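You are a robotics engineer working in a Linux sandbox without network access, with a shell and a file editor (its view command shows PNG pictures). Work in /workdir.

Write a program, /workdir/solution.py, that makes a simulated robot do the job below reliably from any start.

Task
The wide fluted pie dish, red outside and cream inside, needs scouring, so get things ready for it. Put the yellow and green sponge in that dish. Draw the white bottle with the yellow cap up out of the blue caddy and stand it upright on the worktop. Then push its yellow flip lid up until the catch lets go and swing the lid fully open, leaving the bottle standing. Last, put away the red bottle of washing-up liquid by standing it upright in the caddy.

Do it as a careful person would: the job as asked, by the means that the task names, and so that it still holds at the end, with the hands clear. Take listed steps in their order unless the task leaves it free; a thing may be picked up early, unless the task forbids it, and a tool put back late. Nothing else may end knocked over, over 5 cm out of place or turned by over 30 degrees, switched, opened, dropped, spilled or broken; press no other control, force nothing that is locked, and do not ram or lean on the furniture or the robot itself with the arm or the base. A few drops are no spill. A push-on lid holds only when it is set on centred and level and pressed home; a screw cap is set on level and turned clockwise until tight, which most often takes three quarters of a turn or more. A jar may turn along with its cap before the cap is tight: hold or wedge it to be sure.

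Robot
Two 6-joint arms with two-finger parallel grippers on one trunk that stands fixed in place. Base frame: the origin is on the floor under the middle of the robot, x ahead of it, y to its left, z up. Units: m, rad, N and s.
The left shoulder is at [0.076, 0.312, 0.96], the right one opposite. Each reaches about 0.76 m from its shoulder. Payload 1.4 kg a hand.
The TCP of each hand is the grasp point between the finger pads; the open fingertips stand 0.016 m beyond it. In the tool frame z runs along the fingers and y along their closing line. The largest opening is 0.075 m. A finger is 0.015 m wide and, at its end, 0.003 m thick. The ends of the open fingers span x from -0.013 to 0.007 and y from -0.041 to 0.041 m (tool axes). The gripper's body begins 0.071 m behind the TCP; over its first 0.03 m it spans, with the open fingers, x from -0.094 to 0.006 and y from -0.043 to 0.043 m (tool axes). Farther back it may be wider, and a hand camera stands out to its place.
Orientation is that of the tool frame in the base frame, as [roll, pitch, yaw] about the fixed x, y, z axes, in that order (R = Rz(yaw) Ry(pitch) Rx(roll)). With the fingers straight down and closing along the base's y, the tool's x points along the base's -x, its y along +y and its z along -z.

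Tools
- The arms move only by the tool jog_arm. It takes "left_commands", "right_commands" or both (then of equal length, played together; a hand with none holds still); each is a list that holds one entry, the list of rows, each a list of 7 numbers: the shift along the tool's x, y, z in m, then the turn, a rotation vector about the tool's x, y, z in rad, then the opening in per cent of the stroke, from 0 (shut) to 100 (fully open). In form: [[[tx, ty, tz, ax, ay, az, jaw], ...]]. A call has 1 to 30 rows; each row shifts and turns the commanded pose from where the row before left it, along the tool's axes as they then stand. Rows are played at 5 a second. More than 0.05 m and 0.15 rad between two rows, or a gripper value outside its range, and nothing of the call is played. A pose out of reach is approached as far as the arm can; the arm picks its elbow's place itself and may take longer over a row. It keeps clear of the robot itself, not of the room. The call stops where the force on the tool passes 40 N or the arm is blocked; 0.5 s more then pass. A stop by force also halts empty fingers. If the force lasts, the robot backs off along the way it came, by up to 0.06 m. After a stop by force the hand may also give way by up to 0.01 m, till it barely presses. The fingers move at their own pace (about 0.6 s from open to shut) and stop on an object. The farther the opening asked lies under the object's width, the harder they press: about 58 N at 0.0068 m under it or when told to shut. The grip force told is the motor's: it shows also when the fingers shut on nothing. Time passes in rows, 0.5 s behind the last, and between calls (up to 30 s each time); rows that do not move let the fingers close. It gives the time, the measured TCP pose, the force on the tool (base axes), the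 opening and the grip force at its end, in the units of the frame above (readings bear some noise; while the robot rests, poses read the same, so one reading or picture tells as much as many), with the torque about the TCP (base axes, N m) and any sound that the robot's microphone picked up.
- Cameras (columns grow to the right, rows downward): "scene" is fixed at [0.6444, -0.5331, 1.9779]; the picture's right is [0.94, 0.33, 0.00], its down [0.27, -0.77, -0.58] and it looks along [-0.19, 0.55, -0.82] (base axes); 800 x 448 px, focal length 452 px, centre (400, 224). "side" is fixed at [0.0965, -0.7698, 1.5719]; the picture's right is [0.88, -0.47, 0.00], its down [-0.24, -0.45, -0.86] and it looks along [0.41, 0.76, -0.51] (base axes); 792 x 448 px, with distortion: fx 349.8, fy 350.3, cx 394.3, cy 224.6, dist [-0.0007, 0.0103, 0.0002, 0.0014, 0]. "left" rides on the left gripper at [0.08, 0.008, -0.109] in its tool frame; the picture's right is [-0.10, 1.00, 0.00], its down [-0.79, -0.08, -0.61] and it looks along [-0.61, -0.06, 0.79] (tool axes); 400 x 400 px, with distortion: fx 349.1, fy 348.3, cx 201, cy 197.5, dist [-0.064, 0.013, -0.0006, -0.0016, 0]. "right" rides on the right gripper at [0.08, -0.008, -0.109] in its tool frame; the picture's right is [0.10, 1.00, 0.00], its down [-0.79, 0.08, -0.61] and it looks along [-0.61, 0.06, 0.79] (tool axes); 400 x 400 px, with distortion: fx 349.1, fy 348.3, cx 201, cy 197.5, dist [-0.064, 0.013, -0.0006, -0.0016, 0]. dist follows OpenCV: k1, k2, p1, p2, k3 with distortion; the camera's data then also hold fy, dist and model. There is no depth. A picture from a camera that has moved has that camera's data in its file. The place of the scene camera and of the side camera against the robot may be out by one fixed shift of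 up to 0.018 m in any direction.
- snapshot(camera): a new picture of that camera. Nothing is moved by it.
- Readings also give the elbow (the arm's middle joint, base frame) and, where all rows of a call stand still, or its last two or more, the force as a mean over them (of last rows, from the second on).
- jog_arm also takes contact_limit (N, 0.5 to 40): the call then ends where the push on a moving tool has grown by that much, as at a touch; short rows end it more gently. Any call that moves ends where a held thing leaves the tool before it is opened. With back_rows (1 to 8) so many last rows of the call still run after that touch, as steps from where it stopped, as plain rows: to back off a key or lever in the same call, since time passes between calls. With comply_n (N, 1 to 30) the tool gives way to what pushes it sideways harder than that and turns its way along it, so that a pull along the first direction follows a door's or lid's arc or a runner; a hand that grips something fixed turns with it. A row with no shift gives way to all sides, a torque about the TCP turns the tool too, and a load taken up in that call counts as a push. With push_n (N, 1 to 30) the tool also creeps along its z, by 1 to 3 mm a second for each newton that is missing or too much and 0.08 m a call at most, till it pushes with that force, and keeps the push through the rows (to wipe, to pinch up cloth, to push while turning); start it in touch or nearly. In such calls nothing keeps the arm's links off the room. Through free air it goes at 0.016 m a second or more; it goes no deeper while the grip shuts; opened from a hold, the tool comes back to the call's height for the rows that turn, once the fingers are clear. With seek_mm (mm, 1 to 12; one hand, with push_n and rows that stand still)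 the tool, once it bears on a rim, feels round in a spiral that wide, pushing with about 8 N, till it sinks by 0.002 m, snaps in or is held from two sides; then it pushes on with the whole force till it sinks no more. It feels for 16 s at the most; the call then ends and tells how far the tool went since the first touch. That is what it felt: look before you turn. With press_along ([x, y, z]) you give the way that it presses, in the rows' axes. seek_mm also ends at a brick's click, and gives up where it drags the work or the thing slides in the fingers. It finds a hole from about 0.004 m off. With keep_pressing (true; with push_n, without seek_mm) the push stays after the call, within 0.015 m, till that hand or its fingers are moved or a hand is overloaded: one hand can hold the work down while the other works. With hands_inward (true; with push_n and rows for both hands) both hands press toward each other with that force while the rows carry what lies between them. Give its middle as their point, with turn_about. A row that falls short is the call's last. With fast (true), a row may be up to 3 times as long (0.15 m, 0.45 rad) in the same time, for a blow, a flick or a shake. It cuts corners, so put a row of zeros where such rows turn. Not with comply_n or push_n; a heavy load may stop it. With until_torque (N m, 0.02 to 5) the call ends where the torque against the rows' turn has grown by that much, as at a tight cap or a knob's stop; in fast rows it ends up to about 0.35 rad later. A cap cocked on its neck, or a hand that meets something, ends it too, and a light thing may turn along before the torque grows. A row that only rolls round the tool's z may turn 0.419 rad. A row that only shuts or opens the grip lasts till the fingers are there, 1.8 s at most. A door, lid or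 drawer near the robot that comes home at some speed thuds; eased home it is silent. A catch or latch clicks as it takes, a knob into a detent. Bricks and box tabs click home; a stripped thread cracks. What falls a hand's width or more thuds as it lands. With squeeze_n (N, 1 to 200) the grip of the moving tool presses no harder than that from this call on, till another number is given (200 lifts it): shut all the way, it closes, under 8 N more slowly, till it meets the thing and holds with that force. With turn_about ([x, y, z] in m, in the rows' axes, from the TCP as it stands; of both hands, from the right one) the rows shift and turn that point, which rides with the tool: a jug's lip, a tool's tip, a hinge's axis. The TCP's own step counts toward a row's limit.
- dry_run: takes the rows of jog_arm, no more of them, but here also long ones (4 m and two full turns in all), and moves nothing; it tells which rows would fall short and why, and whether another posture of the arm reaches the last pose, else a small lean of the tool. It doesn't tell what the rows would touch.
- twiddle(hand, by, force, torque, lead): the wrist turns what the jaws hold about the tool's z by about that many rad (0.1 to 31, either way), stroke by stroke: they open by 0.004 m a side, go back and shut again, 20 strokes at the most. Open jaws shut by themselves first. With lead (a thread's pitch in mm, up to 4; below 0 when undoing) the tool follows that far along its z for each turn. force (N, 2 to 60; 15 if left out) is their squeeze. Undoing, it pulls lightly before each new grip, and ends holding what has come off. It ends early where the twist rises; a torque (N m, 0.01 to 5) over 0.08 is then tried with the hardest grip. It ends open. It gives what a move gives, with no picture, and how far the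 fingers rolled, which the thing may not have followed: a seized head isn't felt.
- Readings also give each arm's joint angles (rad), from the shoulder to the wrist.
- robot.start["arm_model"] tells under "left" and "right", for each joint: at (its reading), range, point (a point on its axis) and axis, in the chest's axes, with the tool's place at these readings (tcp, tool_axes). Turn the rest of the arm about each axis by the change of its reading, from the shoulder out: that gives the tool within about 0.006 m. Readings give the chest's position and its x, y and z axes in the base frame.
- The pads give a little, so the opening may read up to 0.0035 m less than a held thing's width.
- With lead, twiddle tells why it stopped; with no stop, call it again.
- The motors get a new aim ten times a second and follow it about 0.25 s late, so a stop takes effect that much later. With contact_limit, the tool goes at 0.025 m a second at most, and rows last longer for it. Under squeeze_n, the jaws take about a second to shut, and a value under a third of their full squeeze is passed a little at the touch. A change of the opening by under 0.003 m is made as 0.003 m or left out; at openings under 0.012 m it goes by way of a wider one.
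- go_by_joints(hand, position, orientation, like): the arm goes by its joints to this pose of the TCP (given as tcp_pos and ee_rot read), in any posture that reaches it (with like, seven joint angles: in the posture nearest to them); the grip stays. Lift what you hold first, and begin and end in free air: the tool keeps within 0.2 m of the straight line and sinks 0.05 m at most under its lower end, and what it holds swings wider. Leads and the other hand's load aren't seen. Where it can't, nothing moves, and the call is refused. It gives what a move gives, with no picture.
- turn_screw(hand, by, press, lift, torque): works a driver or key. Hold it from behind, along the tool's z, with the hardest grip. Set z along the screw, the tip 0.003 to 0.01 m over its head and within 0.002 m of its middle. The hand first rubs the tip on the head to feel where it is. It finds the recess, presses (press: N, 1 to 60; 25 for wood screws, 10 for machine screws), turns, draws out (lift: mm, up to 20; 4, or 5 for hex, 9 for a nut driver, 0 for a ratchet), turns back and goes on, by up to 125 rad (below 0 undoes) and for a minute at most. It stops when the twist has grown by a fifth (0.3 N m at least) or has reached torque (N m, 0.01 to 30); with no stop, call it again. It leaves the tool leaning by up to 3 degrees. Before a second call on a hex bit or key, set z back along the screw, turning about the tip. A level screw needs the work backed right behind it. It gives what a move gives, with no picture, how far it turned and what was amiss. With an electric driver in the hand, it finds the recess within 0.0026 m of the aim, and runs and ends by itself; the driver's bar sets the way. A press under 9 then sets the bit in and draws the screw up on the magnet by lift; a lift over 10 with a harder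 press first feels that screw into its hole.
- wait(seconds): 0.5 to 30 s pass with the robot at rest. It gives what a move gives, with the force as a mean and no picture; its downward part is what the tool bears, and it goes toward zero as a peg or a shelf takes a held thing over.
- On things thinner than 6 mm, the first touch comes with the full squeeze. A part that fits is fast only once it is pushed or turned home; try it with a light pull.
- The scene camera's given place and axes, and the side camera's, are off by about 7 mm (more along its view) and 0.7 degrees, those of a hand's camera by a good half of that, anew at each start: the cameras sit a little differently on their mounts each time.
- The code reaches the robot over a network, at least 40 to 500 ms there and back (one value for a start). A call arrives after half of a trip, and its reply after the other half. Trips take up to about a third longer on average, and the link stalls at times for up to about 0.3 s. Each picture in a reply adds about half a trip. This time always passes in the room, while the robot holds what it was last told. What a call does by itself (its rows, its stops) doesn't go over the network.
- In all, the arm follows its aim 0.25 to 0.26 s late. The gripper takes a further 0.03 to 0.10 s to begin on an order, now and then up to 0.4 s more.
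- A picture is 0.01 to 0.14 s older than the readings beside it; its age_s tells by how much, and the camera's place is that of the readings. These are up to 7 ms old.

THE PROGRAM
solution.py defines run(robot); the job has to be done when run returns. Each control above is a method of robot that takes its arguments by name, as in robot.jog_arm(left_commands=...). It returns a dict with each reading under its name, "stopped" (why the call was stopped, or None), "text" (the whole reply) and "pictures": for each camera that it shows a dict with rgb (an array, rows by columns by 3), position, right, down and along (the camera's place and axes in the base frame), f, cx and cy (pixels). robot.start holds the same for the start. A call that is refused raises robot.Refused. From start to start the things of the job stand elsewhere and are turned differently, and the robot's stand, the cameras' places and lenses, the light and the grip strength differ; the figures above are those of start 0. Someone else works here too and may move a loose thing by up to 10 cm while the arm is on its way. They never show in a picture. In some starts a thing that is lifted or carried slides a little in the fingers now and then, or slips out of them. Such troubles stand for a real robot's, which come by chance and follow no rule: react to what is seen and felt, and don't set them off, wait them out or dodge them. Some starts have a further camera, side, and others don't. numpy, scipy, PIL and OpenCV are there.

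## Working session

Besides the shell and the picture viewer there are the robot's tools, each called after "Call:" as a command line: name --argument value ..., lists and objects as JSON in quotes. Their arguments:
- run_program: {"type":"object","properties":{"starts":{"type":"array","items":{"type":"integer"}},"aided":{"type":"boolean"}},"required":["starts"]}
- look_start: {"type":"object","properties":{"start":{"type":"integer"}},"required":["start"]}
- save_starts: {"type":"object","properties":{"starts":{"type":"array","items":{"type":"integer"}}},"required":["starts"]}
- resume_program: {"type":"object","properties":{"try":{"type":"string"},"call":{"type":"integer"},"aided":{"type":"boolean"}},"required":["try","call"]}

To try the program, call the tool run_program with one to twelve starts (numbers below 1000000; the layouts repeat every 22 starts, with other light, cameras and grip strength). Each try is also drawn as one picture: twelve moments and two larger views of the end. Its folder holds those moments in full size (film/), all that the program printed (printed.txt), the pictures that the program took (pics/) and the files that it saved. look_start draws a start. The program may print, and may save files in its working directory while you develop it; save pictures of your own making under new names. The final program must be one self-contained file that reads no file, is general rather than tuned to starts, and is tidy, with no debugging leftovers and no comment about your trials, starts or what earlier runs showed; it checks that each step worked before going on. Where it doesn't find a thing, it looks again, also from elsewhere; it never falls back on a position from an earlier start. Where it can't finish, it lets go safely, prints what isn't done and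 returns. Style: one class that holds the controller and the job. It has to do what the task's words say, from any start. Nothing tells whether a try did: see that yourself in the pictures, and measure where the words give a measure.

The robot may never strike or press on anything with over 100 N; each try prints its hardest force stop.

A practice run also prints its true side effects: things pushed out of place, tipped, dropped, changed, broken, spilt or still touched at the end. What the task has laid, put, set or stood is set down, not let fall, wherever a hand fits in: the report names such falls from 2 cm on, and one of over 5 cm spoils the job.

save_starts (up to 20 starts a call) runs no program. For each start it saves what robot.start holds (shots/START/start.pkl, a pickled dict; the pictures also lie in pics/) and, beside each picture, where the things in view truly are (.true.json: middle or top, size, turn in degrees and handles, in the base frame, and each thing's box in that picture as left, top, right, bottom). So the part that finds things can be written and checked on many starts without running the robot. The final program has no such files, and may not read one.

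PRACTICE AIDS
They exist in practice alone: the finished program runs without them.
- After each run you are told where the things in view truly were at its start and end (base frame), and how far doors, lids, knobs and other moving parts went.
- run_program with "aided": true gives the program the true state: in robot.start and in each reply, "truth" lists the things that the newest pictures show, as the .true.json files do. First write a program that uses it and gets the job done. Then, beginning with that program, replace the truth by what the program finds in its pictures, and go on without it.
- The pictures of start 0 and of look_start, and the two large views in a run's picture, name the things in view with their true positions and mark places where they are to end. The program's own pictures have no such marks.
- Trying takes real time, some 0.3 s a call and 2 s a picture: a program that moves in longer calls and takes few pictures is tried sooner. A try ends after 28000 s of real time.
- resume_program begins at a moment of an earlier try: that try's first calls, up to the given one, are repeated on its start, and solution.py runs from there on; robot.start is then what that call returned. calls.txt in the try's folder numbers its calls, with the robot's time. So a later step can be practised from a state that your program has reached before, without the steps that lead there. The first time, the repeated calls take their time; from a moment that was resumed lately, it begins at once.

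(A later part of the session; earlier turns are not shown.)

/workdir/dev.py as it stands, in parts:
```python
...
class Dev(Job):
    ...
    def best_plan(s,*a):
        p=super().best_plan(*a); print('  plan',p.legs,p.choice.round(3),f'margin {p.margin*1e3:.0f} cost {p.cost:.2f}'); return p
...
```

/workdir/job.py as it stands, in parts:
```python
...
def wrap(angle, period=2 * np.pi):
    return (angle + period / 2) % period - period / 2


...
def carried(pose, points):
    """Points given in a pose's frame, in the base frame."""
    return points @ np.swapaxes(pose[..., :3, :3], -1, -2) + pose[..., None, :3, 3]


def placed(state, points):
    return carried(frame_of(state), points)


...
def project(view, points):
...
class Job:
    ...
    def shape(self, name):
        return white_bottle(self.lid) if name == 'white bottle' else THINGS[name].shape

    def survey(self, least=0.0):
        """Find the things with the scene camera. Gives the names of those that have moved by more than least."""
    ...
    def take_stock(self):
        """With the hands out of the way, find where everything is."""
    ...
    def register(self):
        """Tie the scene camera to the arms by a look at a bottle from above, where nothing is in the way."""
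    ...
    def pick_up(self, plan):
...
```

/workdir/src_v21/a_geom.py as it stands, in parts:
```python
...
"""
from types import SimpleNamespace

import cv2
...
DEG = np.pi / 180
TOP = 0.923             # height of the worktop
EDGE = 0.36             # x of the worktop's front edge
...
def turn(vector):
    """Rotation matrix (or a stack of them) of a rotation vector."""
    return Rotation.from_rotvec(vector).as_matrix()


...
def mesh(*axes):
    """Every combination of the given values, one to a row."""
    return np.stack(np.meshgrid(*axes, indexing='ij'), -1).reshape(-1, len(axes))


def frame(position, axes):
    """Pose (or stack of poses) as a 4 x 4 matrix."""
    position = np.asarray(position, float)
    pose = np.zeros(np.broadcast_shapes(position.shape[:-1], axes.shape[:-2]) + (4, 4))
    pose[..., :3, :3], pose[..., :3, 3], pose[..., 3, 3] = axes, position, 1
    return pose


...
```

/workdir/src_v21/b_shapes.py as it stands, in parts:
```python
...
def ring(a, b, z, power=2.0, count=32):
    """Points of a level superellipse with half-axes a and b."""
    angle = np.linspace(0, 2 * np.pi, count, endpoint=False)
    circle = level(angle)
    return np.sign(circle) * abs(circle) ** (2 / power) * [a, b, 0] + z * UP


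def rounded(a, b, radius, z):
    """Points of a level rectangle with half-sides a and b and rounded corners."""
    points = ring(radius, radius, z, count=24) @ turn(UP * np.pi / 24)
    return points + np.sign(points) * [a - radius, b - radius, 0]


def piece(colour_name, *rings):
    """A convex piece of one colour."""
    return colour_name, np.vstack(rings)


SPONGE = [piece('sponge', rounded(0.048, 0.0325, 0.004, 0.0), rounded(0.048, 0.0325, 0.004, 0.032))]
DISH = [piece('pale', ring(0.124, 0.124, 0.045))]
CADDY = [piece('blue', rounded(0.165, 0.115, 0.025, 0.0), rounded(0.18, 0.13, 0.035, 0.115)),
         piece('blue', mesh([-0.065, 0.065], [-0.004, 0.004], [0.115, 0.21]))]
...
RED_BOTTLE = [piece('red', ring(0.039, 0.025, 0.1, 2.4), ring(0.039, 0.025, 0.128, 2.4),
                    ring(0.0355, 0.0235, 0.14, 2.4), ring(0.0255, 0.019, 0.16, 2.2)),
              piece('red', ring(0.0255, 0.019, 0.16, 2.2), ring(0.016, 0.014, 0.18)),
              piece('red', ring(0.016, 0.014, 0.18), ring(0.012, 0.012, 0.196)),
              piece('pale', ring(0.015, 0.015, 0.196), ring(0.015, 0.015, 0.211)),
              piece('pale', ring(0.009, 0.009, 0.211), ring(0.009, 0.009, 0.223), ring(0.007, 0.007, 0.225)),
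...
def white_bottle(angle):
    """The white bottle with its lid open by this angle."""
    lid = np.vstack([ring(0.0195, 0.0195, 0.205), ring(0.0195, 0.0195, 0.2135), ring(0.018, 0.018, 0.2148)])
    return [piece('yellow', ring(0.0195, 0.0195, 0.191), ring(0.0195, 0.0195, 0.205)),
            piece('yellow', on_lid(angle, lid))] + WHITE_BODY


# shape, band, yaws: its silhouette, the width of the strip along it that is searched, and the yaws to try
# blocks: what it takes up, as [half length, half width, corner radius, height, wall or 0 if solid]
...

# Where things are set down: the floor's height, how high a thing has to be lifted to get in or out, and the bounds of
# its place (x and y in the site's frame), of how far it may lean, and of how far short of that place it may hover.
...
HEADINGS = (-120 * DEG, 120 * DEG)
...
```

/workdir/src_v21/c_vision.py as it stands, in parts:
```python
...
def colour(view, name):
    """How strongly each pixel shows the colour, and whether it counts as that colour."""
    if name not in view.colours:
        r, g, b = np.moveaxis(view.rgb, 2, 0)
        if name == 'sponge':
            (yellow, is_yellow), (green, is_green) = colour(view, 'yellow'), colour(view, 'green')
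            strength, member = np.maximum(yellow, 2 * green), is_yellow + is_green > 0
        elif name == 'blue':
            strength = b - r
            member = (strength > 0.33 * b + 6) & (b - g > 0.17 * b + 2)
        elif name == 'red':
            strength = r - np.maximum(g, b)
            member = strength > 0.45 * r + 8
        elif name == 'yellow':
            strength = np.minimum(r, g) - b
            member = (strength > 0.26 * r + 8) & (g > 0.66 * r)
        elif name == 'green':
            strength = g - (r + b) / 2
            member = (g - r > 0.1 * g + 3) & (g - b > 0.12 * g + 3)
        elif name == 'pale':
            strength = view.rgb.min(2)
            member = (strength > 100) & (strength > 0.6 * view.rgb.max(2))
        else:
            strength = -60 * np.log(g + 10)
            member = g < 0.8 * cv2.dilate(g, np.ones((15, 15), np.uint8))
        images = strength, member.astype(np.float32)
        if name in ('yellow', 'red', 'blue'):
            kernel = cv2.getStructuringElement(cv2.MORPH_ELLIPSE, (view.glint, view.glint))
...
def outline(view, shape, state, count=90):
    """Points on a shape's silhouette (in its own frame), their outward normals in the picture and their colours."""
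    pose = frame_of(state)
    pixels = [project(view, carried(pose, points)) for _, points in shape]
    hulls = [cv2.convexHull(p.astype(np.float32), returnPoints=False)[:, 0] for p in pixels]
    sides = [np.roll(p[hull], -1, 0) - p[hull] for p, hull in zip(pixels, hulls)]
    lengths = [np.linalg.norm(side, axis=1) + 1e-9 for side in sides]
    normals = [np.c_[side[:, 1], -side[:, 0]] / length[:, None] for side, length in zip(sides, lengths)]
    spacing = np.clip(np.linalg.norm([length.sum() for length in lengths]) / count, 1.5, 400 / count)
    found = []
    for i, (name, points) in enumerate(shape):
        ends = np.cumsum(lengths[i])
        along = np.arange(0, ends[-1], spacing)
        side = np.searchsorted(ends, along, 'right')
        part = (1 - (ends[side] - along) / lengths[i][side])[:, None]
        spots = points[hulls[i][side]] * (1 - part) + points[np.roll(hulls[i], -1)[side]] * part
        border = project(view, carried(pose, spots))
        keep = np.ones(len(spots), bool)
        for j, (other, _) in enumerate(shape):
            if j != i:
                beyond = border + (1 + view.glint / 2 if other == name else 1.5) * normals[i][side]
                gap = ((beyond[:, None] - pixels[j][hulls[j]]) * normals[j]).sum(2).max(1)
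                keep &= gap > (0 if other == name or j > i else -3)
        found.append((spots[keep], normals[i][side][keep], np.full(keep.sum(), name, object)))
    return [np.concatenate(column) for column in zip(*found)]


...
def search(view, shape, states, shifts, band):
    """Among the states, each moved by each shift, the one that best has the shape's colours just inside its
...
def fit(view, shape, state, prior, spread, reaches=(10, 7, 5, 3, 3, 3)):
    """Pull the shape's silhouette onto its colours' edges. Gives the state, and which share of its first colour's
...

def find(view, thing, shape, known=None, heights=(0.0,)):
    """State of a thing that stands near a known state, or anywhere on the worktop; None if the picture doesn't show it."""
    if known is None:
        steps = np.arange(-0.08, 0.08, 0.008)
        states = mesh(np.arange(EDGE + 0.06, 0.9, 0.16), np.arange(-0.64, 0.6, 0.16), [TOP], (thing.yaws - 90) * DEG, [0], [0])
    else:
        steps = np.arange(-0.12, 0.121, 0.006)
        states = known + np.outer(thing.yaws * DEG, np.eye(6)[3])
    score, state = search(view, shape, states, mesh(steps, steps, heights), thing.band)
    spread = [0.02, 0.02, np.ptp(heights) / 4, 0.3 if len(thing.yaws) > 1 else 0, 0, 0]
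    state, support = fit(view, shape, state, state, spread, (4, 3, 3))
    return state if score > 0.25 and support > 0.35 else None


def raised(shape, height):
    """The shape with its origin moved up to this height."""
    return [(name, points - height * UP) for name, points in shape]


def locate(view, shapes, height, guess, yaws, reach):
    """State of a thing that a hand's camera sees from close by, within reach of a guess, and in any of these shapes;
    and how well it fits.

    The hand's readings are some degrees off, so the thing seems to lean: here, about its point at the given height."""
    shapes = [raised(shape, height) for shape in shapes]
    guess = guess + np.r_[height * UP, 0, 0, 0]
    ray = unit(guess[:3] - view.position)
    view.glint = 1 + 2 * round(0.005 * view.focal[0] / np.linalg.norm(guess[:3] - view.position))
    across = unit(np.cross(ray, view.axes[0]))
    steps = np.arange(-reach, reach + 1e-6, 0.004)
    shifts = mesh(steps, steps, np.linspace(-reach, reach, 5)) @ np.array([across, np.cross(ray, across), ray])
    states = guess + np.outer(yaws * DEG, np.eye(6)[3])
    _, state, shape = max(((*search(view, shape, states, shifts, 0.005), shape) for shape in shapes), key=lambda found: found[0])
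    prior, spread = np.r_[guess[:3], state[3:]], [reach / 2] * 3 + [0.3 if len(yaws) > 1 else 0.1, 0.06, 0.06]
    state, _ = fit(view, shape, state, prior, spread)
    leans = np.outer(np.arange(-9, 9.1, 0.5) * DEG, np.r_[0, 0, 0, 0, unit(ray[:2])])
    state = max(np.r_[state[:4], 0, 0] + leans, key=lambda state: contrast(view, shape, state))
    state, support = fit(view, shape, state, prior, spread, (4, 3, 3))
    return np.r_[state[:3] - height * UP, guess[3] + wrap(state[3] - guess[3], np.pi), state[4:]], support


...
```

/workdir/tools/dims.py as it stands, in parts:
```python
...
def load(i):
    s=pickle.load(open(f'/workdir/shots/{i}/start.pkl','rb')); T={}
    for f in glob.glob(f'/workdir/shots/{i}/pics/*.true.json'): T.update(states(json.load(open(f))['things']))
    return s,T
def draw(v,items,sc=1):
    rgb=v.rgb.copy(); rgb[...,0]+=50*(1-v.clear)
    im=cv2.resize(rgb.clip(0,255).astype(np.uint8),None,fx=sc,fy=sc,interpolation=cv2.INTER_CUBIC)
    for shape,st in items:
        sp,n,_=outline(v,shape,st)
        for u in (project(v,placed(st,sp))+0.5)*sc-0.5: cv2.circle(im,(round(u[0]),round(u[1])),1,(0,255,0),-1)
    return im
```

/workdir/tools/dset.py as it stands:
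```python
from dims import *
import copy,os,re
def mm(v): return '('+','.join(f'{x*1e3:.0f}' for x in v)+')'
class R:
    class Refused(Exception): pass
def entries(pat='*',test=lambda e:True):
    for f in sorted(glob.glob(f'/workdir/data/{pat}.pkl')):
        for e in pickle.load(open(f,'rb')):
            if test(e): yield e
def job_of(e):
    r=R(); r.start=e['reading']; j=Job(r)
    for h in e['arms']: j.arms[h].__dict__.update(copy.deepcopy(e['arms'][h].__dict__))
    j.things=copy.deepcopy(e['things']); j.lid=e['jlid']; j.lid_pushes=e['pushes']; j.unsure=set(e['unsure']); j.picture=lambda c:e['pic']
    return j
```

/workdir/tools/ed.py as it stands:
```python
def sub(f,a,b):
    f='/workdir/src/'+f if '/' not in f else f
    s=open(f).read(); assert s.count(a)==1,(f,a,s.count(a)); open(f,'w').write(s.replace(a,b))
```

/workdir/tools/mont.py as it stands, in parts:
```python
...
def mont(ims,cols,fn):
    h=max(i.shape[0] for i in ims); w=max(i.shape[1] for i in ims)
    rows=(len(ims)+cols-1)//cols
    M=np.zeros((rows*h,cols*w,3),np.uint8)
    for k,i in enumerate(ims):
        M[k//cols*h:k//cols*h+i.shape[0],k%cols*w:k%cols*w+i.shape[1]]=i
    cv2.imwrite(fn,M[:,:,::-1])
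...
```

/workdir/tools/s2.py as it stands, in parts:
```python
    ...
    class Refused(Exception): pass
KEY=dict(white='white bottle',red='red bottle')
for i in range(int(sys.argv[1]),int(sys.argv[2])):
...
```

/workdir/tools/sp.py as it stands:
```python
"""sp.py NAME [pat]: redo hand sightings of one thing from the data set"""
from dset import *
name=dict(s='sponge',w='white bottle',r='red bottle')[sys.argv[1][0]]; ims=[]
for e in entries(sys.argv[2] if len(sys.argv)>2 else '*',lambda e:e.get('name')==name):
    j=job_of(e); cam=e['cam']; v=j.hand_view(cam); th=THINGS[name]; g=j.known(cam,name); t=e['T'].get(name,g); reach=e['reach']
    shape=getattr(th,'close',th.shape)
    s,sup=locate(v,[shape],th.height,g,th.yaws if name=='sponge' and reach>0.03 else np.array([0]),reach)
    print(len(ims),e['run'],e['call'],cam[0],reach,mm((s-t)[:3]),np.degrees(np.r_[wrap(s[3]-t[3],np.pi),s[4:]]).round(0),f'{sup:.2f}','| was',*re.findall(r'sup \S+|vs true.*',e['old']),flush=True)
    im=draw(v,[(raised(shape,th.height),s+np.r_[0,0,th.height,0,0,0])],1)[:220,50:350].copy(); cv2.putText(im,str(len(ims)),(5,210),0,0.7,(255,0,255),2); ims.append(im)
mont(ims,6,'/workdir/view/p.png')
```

View /workdir/view/p.png

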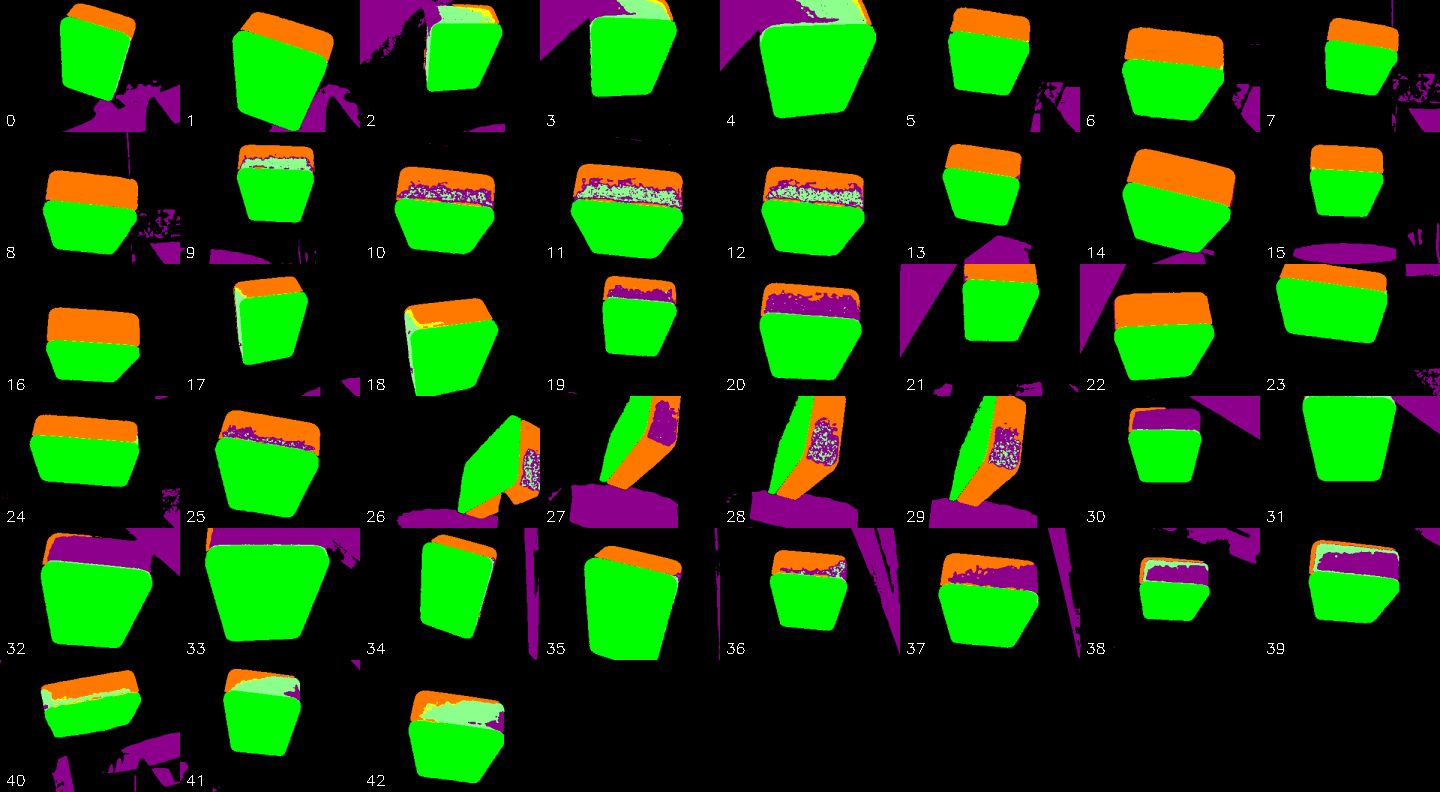

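```bash
cd /workdir && cp -r src src_v32 && python3 - <<'E'
import sys; sys.path.insert(0,'tools')
from ed import sub
sub('b_shapes.py',"""SPONGE = [piece('sponge', rounded(0.048, 0.0325, 0.004, 0.0), rounded(0.048, 0.0325, 0.004, 0.032))]
""","""SPONGE = [piece('green', rounded(0.048, 0.0325, 0.004, 0.024), rounded(0.048, 0.0325, 0.004, 0.032)),
          piece('foam', rounded(0.048, 0.0325, 0.004, 0.0), rounded(0.048, 0.0325, 0.004, 0.024))]
""")
sub('c_vision.py',"""        if name == 'sponge':
            (yellow, is_yellow), (green, is_green) = colour(view, 'yellow'), colour(view, 'green')
            strength, member = np.maximum(yellow, 2 * green), is_yellow + is_green > 0
""","""        if name == 'foam':
            strength = np.minimum(r, g)
            member = (colour(view, 'yellow')[1] > 0) | (strength > 185)
""")
sub('c_vision.py',"""            strength = g - (r + b) / 2
            member = (g - r > 0.1 * g + 3) & (g - b > 0.12 * g + 3)
""","""            strength = np.minimum(g - (r + b) / 2, g - r)
            member = (g - (r + b) / 2 > 0.05 * g + 3) & (g - r > 0.03 * g + 1) & (r < 185)
""")
sub('c_vision.py',"""    found = []
    for i, (name, points) in enumerate(shape):
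""","""    depths = [np.linalg.norm(carried(pose, points).mean(0) - view.position) for _, points in shape]
    found = []
    for i, (name, points) in enumerate(shape):
""")
sub('c_vision.py',"""            if j != i:
""","""            if j != i and not (name == 'green' and depths[i] < depths[j]):
""")
E
python3 tools/build.py; python3 tools/sp.py s | cut -c1-70
```

```text
0 015_start0 11 r 0.04 (-2,2,-6) [-1. -1.  2.] 0.98 | was sup 0.94 vs 
1 015_start0 14 r 0.04 (-1,1,-4) [-1.  0.  1.] 0.99 | was sup 0.97 vs 
2 018_start1 11 r 0.04 (6,10,4) [-3.  4. -0.] 1.00 | was sup 0.79 vs t
3 018_start1 17 r 0.04 (5,10,3) [-4.  4. -1.] 0.97 | was sup 0.65 vs t
4 018_start1 19 r 0.04 (6,6,4) [-4.  4. -2.] 0.94 | was sup 0.54 vs tr
5 018_start2 31 r 0.04 (-0,8,-3) [1. 1. 2.] 0.98 | was sup 0.98 vs tru
6 018_start2 33 r 0.04 (1,6,-3) [0. 1. 2.] 0.96 | was sup 0.81 vs true
7 021_start14 46 r 0.06 (1,5,-7) [-1. -1.  2.] 0.96 | was sup 0.99 vs 
8 021_start14 48 r 0.025 (2,4,-6) [-1. -1.  2.] 0.96 | was sup 0.56 vs
9 021_start3 35 r 0.06 (8,6,4) [ 1.  0. -1.] 0.99 | was sup 1.00 vs tr
10 021_start3 37 r 0.025 (8,4,3) [ 1.  0. -1.] 0.96 | was sup 0.50 vs 
11 021_start3 39 r 0.025 (7,3,4) [ 1.  0. -1.] 0.95 | was sup 0.57 vs 
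12 021_start3 41 r 0.025 (6,5,4) [ 1.  0. -1.] 0.96 | was sup 0.50 vs 
13 021_start4 11 r 0.06 (1,13,-0) [ 4.  0. -3.] 0.97 | was sup 0.97 vs
14 021_start4 13 r 0.025 (2,13,1) [ 3.  0. -3.] 0.95 | was sup 0.79 vs
15 022_start10 30 r 0.06 (5,-5,-5) [-1.  1.  2.] 0.98 | was sup 0.99 v
16 022_start10 32 r 0.025 (7,-6,-4) [-1.  1.  1.] 0.98 | was sup 0.58 
17 022_start11 11 r 0.06 (4,-4,-6) [0. 0. 2.] 0.97 | was sup 0.80 vs t
18 022_start11 13 r 0.025 (4,-5,-4) [-0.  0.  1.] 0.97 | was sup 0.86 
19 022_start13 11 r 0.06 (10,10,10) [ 0.  2. -1.] 0.98 | was sup 0.99 
20 022_start13 13 r 0.025 (8,8,9) [-0.  2. -2.] 0.96 | was sup 0.76 vs
21 022_start15 11 r 0.06 (5,6,-2) [-3.  5. -2.] 0.97 | was sup 0.99 vs
22 022_start15 13 r 0.025 (5,-0,1) [-3.  5. -3.] 0.97 | was sup 0.67 v
23 022_start34 11 r 0.06 (8,12,4) [-1.  1. -2.] 0.99 | was sup 0.86 vs
24 022_start34 17 r 0.06 (8,11,5) [-1.  1. -2.] 0.99 | was sup 0.97 vs
25 022_start34 19 r 0.025 (6,10,6) [-1.  2. -3.] 0.97 | was sup 0.92 v
26 022_start34 28 r 0.06 (14,24,2) [41.  1. -0.] 0.06 | was sup 0.36 v
27 022_start34 35 r 0.06 (15,-1,90) [-3.  1.  0.] 0.04 | was sup 0.44 
28 022_start34 42 r 0.06 (80,12,-56) [23.  1.  1.] 0.04 | was sup 0.20
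29 022_start34 49 r 0.06 (27,-6,69) [-15.   1.   3.] 0.06 | was sup 0.
30 022_start6 11 r 0.06 (11,10,10) [ 4. -2. -4.] 0.98 | was sup 0.58 v
31 022_start6 18 r 0.06 (11,9,6) [ 4. -3. -2.] 0.88 | was sup 0.98 vs 
32 022_start6 20 r 0.025 (8,10,5) [ 4. -1. -4.] 0.96 | was sup 0.41 vs
33 022_start6 22 r 0.025 (10,7,4) [ 4. -1. -4.] 0.97 | was sup 0.45 vs
34 022_start8 11 r 0.06 (2,-2,-9) [-2.  1.  2.] 0.97 | was sup 0.95 vs
35 022_start8 13 r 0.025 (2,-2,-7) [-2.  1.  2.] 0.95 | was sup 0.92 v
36 022_start9 11 r 0.06 (0,7,-7) [ 3. -1.  2.] 0.98 | was sup 0.91 vs 
37 022_start9 13 r 0.025 (2,6,-5) [ 3. -0.  2.] 0.96 | was sup 0.80 vs
38 032_start16 11 r 0.06 (11,-5,-12) [ 0. -4.  2.] 0.97 | was sup 0.38
39 032_start16 13 r 0.025 (10,-4,-10) [ 1. -4.  2.] 0.97 | was sup 0.3
40 032_start16 22 r 0.06 (9,-13,2) [ 2. -3.  2.] 0.99 | was sup 0.93 v
41 032_start16 55 r 0.06 (7,-4,-11) [ 1. -4.  2.] 0.99 | was sup 0.89 
42 032_start16 57 r 0.025 (8,-0,-10) [ 1. -4.  2.] 0.98 | was sup 0.52
```

View /workdir/view/p.png

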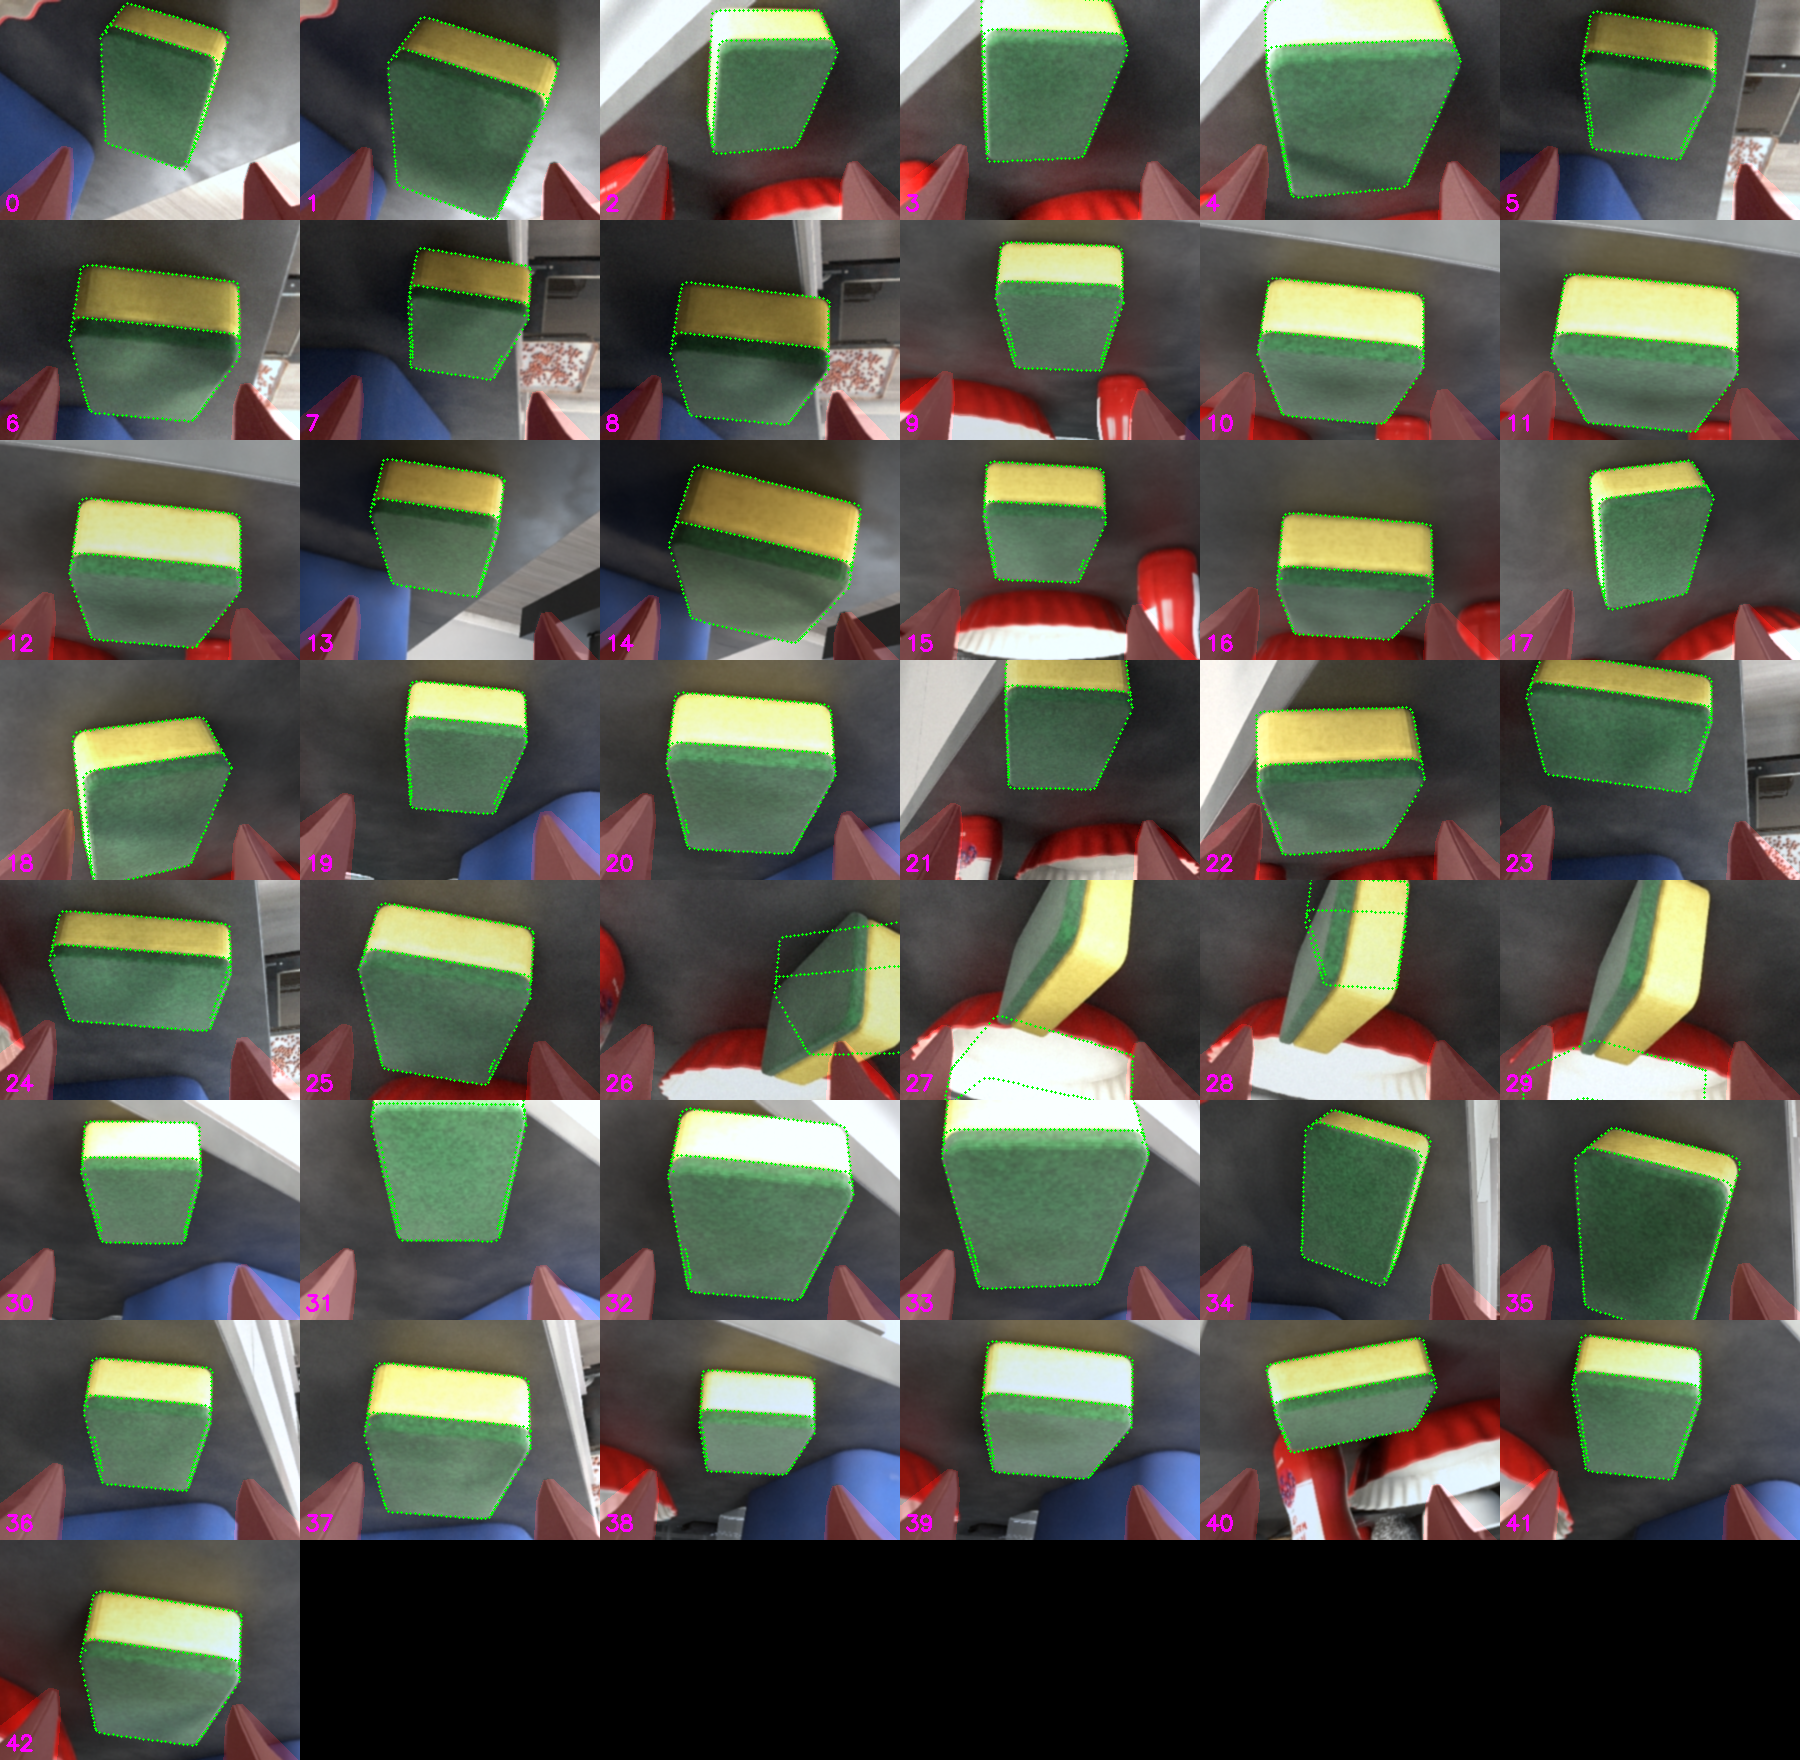

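```bash
cd /workdir && cat tools/s2.py; cat > tools/sc.py <<'E'
"""sc.py NAME: global and local scene search for one thing over saved starts and the data set; prints errors relative to the median error of the other things"""
from dset import *
name=dict(s='sponge',w='white bottle',r='red bottle',d='dish',c='caddy')[sys.argv[1][0]]; ims=[]
def cases():
    for i in range(40):
        s,T=load(i); r=R(); r.start=s; j=Job(r); j.picture=lambda c:s['pictures'][c]
        yield f'start{i}',j,{dict(white='white bottle',red='red bottle').get(k,k):v for k,v in T.items()}
    seen=set()
    for e in entries('*',lambda e:e['cam']=='scene' and not any(a.holds for a in e['arms'].values()) and name in e['T']):
        key=(e['run'][4:],tuple(e['T'][name][:2].round(2)))
        if key in seen: continue
        seen.add(key); yield f"{e['run']}:{e['call']}",job_of(e),e['T']
for tag,j,T in cases():
    j.things={}; j.unsure=set(THINGS); got={}
    of,os_=job.fit,job.search
    def f2(v,shape,*a):
        r=of(v,shape,*a); got[shape[0][0]+str(len(shape))]=(got.pop('s'),r[1],r[0],v,shape); return r
    def s2(*a):
        r=os_(*a); got['s']=r[0]; return r
    job.fit,job.search=f2,s2
    try: j.survey()
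    finally: job.fit,job.search=of,os_
    sh=j.shape(name); sc,sup,st,v,shape=got[sh[0][0]+str(len(sh))]
    ref=np.median([(j.things[n]-T[n])[:2] for n in j.things if n in T and n!=name],0)
    err=(st-T[name])[:2]-ref; dy=np.degrees(wrap(st[3]-T[name][3],np.pi))
    bad=np.linalg.norm(err)>0.015 or abs(dy)>12 or name not in j.things
    print(f"{tag} {sc:.2f} {sup:.2f} {mm(err)} {dy:.0f}"+(' BAD' if bad else ''),end=' | ',flush=True)
    u=project(v,placed(T[name]+np.r_[ref,0,0,0,0],shape[0][1]).mean(0)).astype(int); im=np.pad(draw(v,[(shape,st)],3),((120,120),(120,120),(0,0)))[3*u[1]+30:3*u[1]+210,3*u[0]+30:3*u[0]+210].copy()
    cv2.putText(im,tag[-12:],(2,12),0,0.45,(255,0,255),1)
    if bad or sc<0.4: ims.append(im)
mont(ims,8,'/workdir/view/p.png')
E
sed -i 's/^from dims import \*/from dims import *\nimport job/' tools/dset.py; time python3 tools/sc.py s
```

```text
from dims import *
class R:
    class Refused(Exception): pass
KEY=dict(white='white bottle',red='red bottle')
for i in range(int(sys.argv[1]),int(sys.argv[2])):
    st,T=load(i); r=R(); r.start=st; j=Job(r); j.picture=lambda c:st['pictures'][c]
    t=time.time(); ok={h:j.calibrate(h,st['pictures'][h]) for h in BASE}; t1=time.time()
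    j.survey(); t2=time.time()
    o=[]
    for k in T:
        n=KEY.get(k,k)
        if n in j.things:
            e=j.things[n]-T[k]; o.append(f"{k}({e[0]*1e3:3.0f},{e[1]*1e3:3.0f},{np.degrees(wrap(e[3],np.pi)) if k!='dish' else 0:3.0f})")
        else: o.append(k+' MISSING')
    print(i,[ (ok[h],np.round(j.arms[h].mount[:3]*1e3,1).tolist()) for h in BASE],*o,f'{t1-t:.1f} {t2-t1:.1f}',flush=True)
start0 0.49 1.00 (-0,-0) 0 | start1 0.50 1.00 (-3,-3) 2 | start2 0.51 0.97 (-5,3) 2 | start3 0.54 0.95 (2,4) 0 | start4 0.57 1.00 (-1,-1) -0 | start5 0.50 0.95 (-2,1) 0 | start6 0.48 1.00 (-5,-3) 1 | start7 0.56 1.00 (-3,-0) -0 | start8 0.40 0.98 (1,-4) 0 | start9 0.48 1.00 (-3,-2) 0 | start10 0.64 1.00 (-1,-0) 1 | start11 0.64 1.00 (-3,-1) -0 | start12 0.64 1.00 (-3,5) -0 | start13 0.45 0.84 (-1,2) -0 | start14 0.56 1.00 (1,-2) 1 | start15 0.46 1.00 (-1,-1) 1 | start16 0.35 0.77 (4,2) 1 | start17 0.48 0.89 (-2,0) -0 | start18 0.32 1.00 (-1,-4) 0 | start19 0.54 0.98 (-3,-2) -0 | start20 0.62 1.00 (-3,3) -0 | start21 0.52 1.00 (-2,-0) -1 | start22 0.43 0.92 (-1,-0) 1 | start23 0.57 1.00 (-1,1) -0 | start24 0.62 0.98 (-1,-1) 2 | start25 0.55 1.00 (-1,-2) 1 | start26 0.45 0.87 (-4,-0) -0 | start27 0.50 1.00 (-6,-3) 1 | start28 0.48 1.00 (-6,1) 1 | start29 0.52 1.00 (-3,0) -0 | start30 0.64 0.98 (-4,1) 1 | start31 0.41 1.00 (-0,-1) -0 | start32 0.59 1.00 (-2,-1) -0 | start33 0.61 1.00 (-5,-2) -0 | start34 0.23 0.00 (163,-41) -87 BAD | start35 0.55 1.00 (-1,0) 1 | start36 0.44 0.94 (-2,-2) 1 | start37 0.46 1.00 (-1,-2) -0 | start38 0.49 1.00 (-5,-1) 1 | start39 0.59 1.00 (-7,-1) 0 | 015_start0:5 0.49 1.00 (0,-1) -0 | 015_start0:34 0.33 1.00 (1,2) 1 | 018_start1:5 0.27 0.51 (17,-23) 1 BAD | 018_start1:35 0.58 0.94 (6,-10) 3 | 018_start2:5 0.51 0.97 (-5,2) 2 | 018_start2:50 0.56 1.00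 (6,-10) 3 | 021_start14:7 0.56 0.98 (1,-2) 0 | 021_start14:65 0.37 0.98 (1,-4) -10 | 021_start14:142 0.41 0.79 (3,-5) 8 | 021_start3:5 0.54 0.95 (2,0) 0 | 021_start3:56 0.58 0.74 (-1,-10) -1 | 021_start34:5 0.25 0.00 (182,-30) 19 BAD | 021_start4:5 0.57 1.00 (-0,-1) 0 | 021_start4:28 0.59 1.00 (6,-5) 0 | 022_start10:5 0.64 1.00 (-3,-0) 1 | 022_start10:47 0.51 1.00 (-2,-9) -0 | 022_start11:5 0.65 1.00 (-3,-1) -0 | 022_start11:28 0.50 0.69 (8,4) -2 | 022_start13:5 0.45 0.85 (-1,2) -0 | 022_start13:30 0.57 0.97 (3,-18) -1 BAD | 022_start15:5 0.46 1.00 (-1,-2) 1 | 022_start15:28 0.46 0.98 (8,-8) 1 | 022_start34:26 0.25 0.00 (168,-25) 25 BAD | 022_start6:5 0.48 1.00 (-6,-3) 1 | 022_start6:37 0.46 1.00 (2,-6) 1 | 022_start8:5 0.42 1.00 (1,-3) -0 | 022_start8:29 0.45 1.00 (1,0) 1 | 022_start9:5 0.48 1.00 (-3,-2) 0 | 022_start9:29 0.54 0.95 (5,-1) 0 | 032_start16:5 0.34 0.75 (4,2) 2 | 032_start16:20 0.30 0.84 (5,4) -0 | 032_start16:74 0.61 0.90 (2,-7) 3 | 
real	3m34.582s
user	3m34.340s
sys	0m0.395s
```

View /workdir/view/p.png

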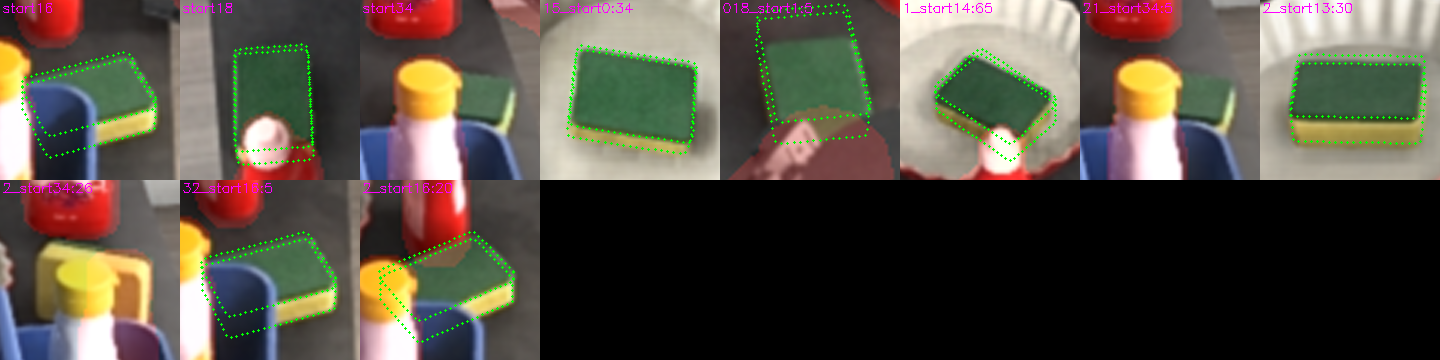

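```bash
cd /workdir && python3 - <<'E'
import sys; sys.path.insert(0,'tools')
from ed import sub
sub('a_geom.py',"from types import SimpleNamespace\n","from functools import lru_cache\nfrom types import SimpleNamespace\n")
s=open('src/b_shapes.py').read()
a=s.index("# shape, band, yaws:"); b=s.index("# Where things are set down")
s=s[:a]+'''# shape, band: its silhouette, and the width of the strip along it that is searched
# yaws, tilts: the turns to try, and the angles by which it may come to rest tipped about its own x, both in degrees
# blocks: what it takes up, as [half length, half width, corner radius, height, wall or 0 if solid, y of the middle]
# height, spot, width, squeeze: where it is gripped, with which spot of the tool, how wide it is there and how hard
# grips: bounds of the hand's pitch and roll on it, and of how far off its middle it may be taken
# weight, middle, hull: its weight, the height at which that acts, and points on its outside
THINGS = {
    'white bottle': SimpleNamespace(
        shape=white_bottle(0), band=0.005, yaws=[0], tilts=[20, -20, 35, -35, 75, -75, 90, -90],
        blocks=[[0.04, 0.023, 0.018, 0.16, 0, 0], [0.028, 0.022, 0.021, 0.215, 0, 0]],
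        height=0.203, spot=(-0.007, 0, -0.002), width=0.039, squeeze=200, grips=[(-5 * DEG, 15 * DEG), (0, 0), (0, 0)],
        weight=6.5, middle=0.095, hull=np.vstack([ring(0.04, 0.023, z, 2.4, 8) for z in (0, 0.07, 0.14)])),
    'red bottle': SimpleNamespace(
        shape=RED_BOTTLE, band=0.005, yaws=range(-90, 90, 30), tilts=[20, -20, 35, -35, 75, -75, 90, -90],
        blocks=[[0.039, 0.025, 0.02, 0.15, 0, 0], [0.025, 0.019, 0.018, 0.175, 0, 0], [0.015, 0.015, 0.015, 0.226, 0, 0]],
        height=0.203, spot=(-0.007, 0, -0.002), width=0.03, squeeze=200, grips=[(-8 * DEG, 15 * DEG), (0, 0), (0, 0)],
        weight=5.0, middle=0.085, hull=np.vstack([ring(0.039, 0.025, z, 2.4, 8) for z in (0, 0.065, 0.13)])),
    'caddy': SimpleNamespace(
        shape=CADDY, band=0.012, yaws=[0, -15, 15], tilts=[],
        blocks=[[0.176, 0.126, 0.03, 0.118, 0.01, 0], [0.17, 0.005, 0.002, 0.14, 0, 0],
                [0.125, 0.005, 0.002, 0.18, 0, 0], [0.085, 0.005, 0.002, 0.212, 0, 0]]),
    'dish': SimpleNamespace(shape=DISH, band=0.008, yaws=[0], tilts=[], blocks=[[0.118, 0.118, 0.118, 0.046, 0.018, 0]]),
    'sponge': SimpleNamespace(
        shape=SPONGE, band=0.007, yaws=range(-80, 100, 20), tilts=[90, -90, 180], blocks=[[0.048, 0.033, 0.004, 0.032, 0, 0]],
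        height=0.02, spot=(0, 0, 0), width=0.042, squeeze=10,
        grips=[(35 * DEG, 110 * DEG), (-18 * DEG, 18 * DEG), (-0.025, 0.025)],
        weight=0.0, middle=0.016, hull=mesh([-0.048, 0, 0.048], [-0.032, 0.032], [0, 0.032]))}


@lru_cache(None)
def posture(name, tilt=0, lid=0.0):
    """A thing as it rests at this tilt, with its origin under the point where it is gripped; own is its own frame."""
    thing = SimpleNamespace(**vars(THINGS[name]), name=name, tilt=tilt, own=np.eye(4))
    if name == 'white bottle' and lid:
        thing.shape, thing.blocks = white_bottle(lid), thing.blocks + [[0.02, 0.02, 0.02, 0.24, 0, 0.034]]
    if tilt:
        axes = turn([tilt * DEG, 0, 0])
        lowest = min((points @ axes[2]).min() for _, points in thing.shape)
        thing.own = frame([0, -thing.height * axes[1, 2], -lowest], axes)
        thing.shape = [(colour_name, carried(thing.own, points)) for colour_name, points in thing.shape]
        thing.hull, thing.height = carried(thing.own, thing.hull), max(thing.height * axes[2, 2] - lowest, 0.02)
        boxes = [(points.min(0), points.max(0)) for _, points in thing.shape]
        thing.blocks = [[*(high - low)[:2] / 2, 0.004, high[2], 0, (low + high)[1] / 2] for low, high in boxes]
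        thing.yaws = range(-90, 90, 10)
        if name == 'sponge' and abs(tilt) == 90:
            thing.width = 0.026
    return thing


'''+s[b:]
s+='''
# Bounds of the hand's first and last pitch on a bottle that it raises, and of how far it turns and drags the bottle.
RAISING_CHOICES = [HEADINGS, (0, 110 * DEG), (-5 * DEG, 50 * DEG), (-60 * DEG, 60 * DEG), (0, 0.12)]
'''
open('src/b_shapes.py','w').write(s)

s=open('src/c_vision.py').read()
a=s.index("def find("); b=s.index("def raised(")
s=s[:a]+'''def find(view, thing, guess, anywhere=False, heights=(0.0,)):
    """Score and state of a thing near a guess, or anywhere on the worktop; the score is 0 if the picture doesn't show it."""
    xs, ys, steps = [guess[0]], [guess[1]], np.arange(-0.12, 0.121, 0.006)
    if anywhere:
        xs, ys, steps = np.arange(EDGE + 0.04, 0.9, 0.16), np.arange(-0.64, 0.6, 0.16), np.arange(-0.08, 0.08, 0.008)
    states = mesh(xs, ys, [TOP if anywhere else guess[2]], guess[3] + np.radians(thing.yaws), [guess[4]], [guess[5]])
    score, state = search(view, thing.shape, states, mesh(steps, steps, heights), thing.band)
    spread = [0.02, 0.02, np.ptp(heights) / 4, 0.3 if len(thing.yaws) > 1 else 0, 0, 0]
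    state, support = fit(view, thing.shape, state, state, spread, (4, 3, 3))
    return score if score > 0.25 and support > 0.35 else 0.0, state


'''+s[b:]
s=s.replace("np.outer(yaws * DEG, np.eye(6)[3])","np.outer(np.radians(yaws), np.eye(6)[3])")
open('src/c_vision.py','w').write(s)
E
cat > exp2.py <<'E'
"""dev: make scenes in which a held thing is let fall"""
from dev import *
class Drop(Dev):
    what='white bottle'; site='worktop'; up=0.05; shift=(0,0,0); tip=0; fast=False
    def work(s):
        if s.usual_offset is None: s.register()
        s.take_stock()
        plan=s.best_plan(s.what,s.site); s.legs=plan.legs; hand=plan.legs[0][1]
        s.pick_up(plan)
E
ls runs/021_start14/pics | tail; grep -n "TRUE" runs/021_start14/printed.txt | tail -3 | cut -c1-220
```

```text
158_left.json
158_left.png
169_scene.json
169_scene.png
171_left.json
171_left.png
176_scene.json
176_scene.png
179_scene.json
179_scene.png
181:      TRUE d(0.697,-0.284,0.923,12) c(0.600,0.185,0.923,-90) w(0.415,-0.163,0.923,-107) r(0.464,-0.218,0.921,160) s(0.677,-0.278,0.930,-179) tilts [('washi', 90)] lid 150.0
192:      TRUE d(0.697,-0.284,0.923,12) c(0.600,0.185,0.923,-90) w(0.415,-0.163,0.923,-107) r(0.464,-0.218,0.921,160) s(0.677,-0.278,0.930,-179) tilts [('washi', 90)] lid 150.0
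198:      TRUE d(0.697,-0.284,0.923,12) c(0.600,0.185,0.923,-90) w(0.415,-0.163,0.923,-107) r(0.464,-0.218,0.921,160) s(0.677,-0.278,0.930,-179) tilts [('washi', 90)] lid 150.0
```

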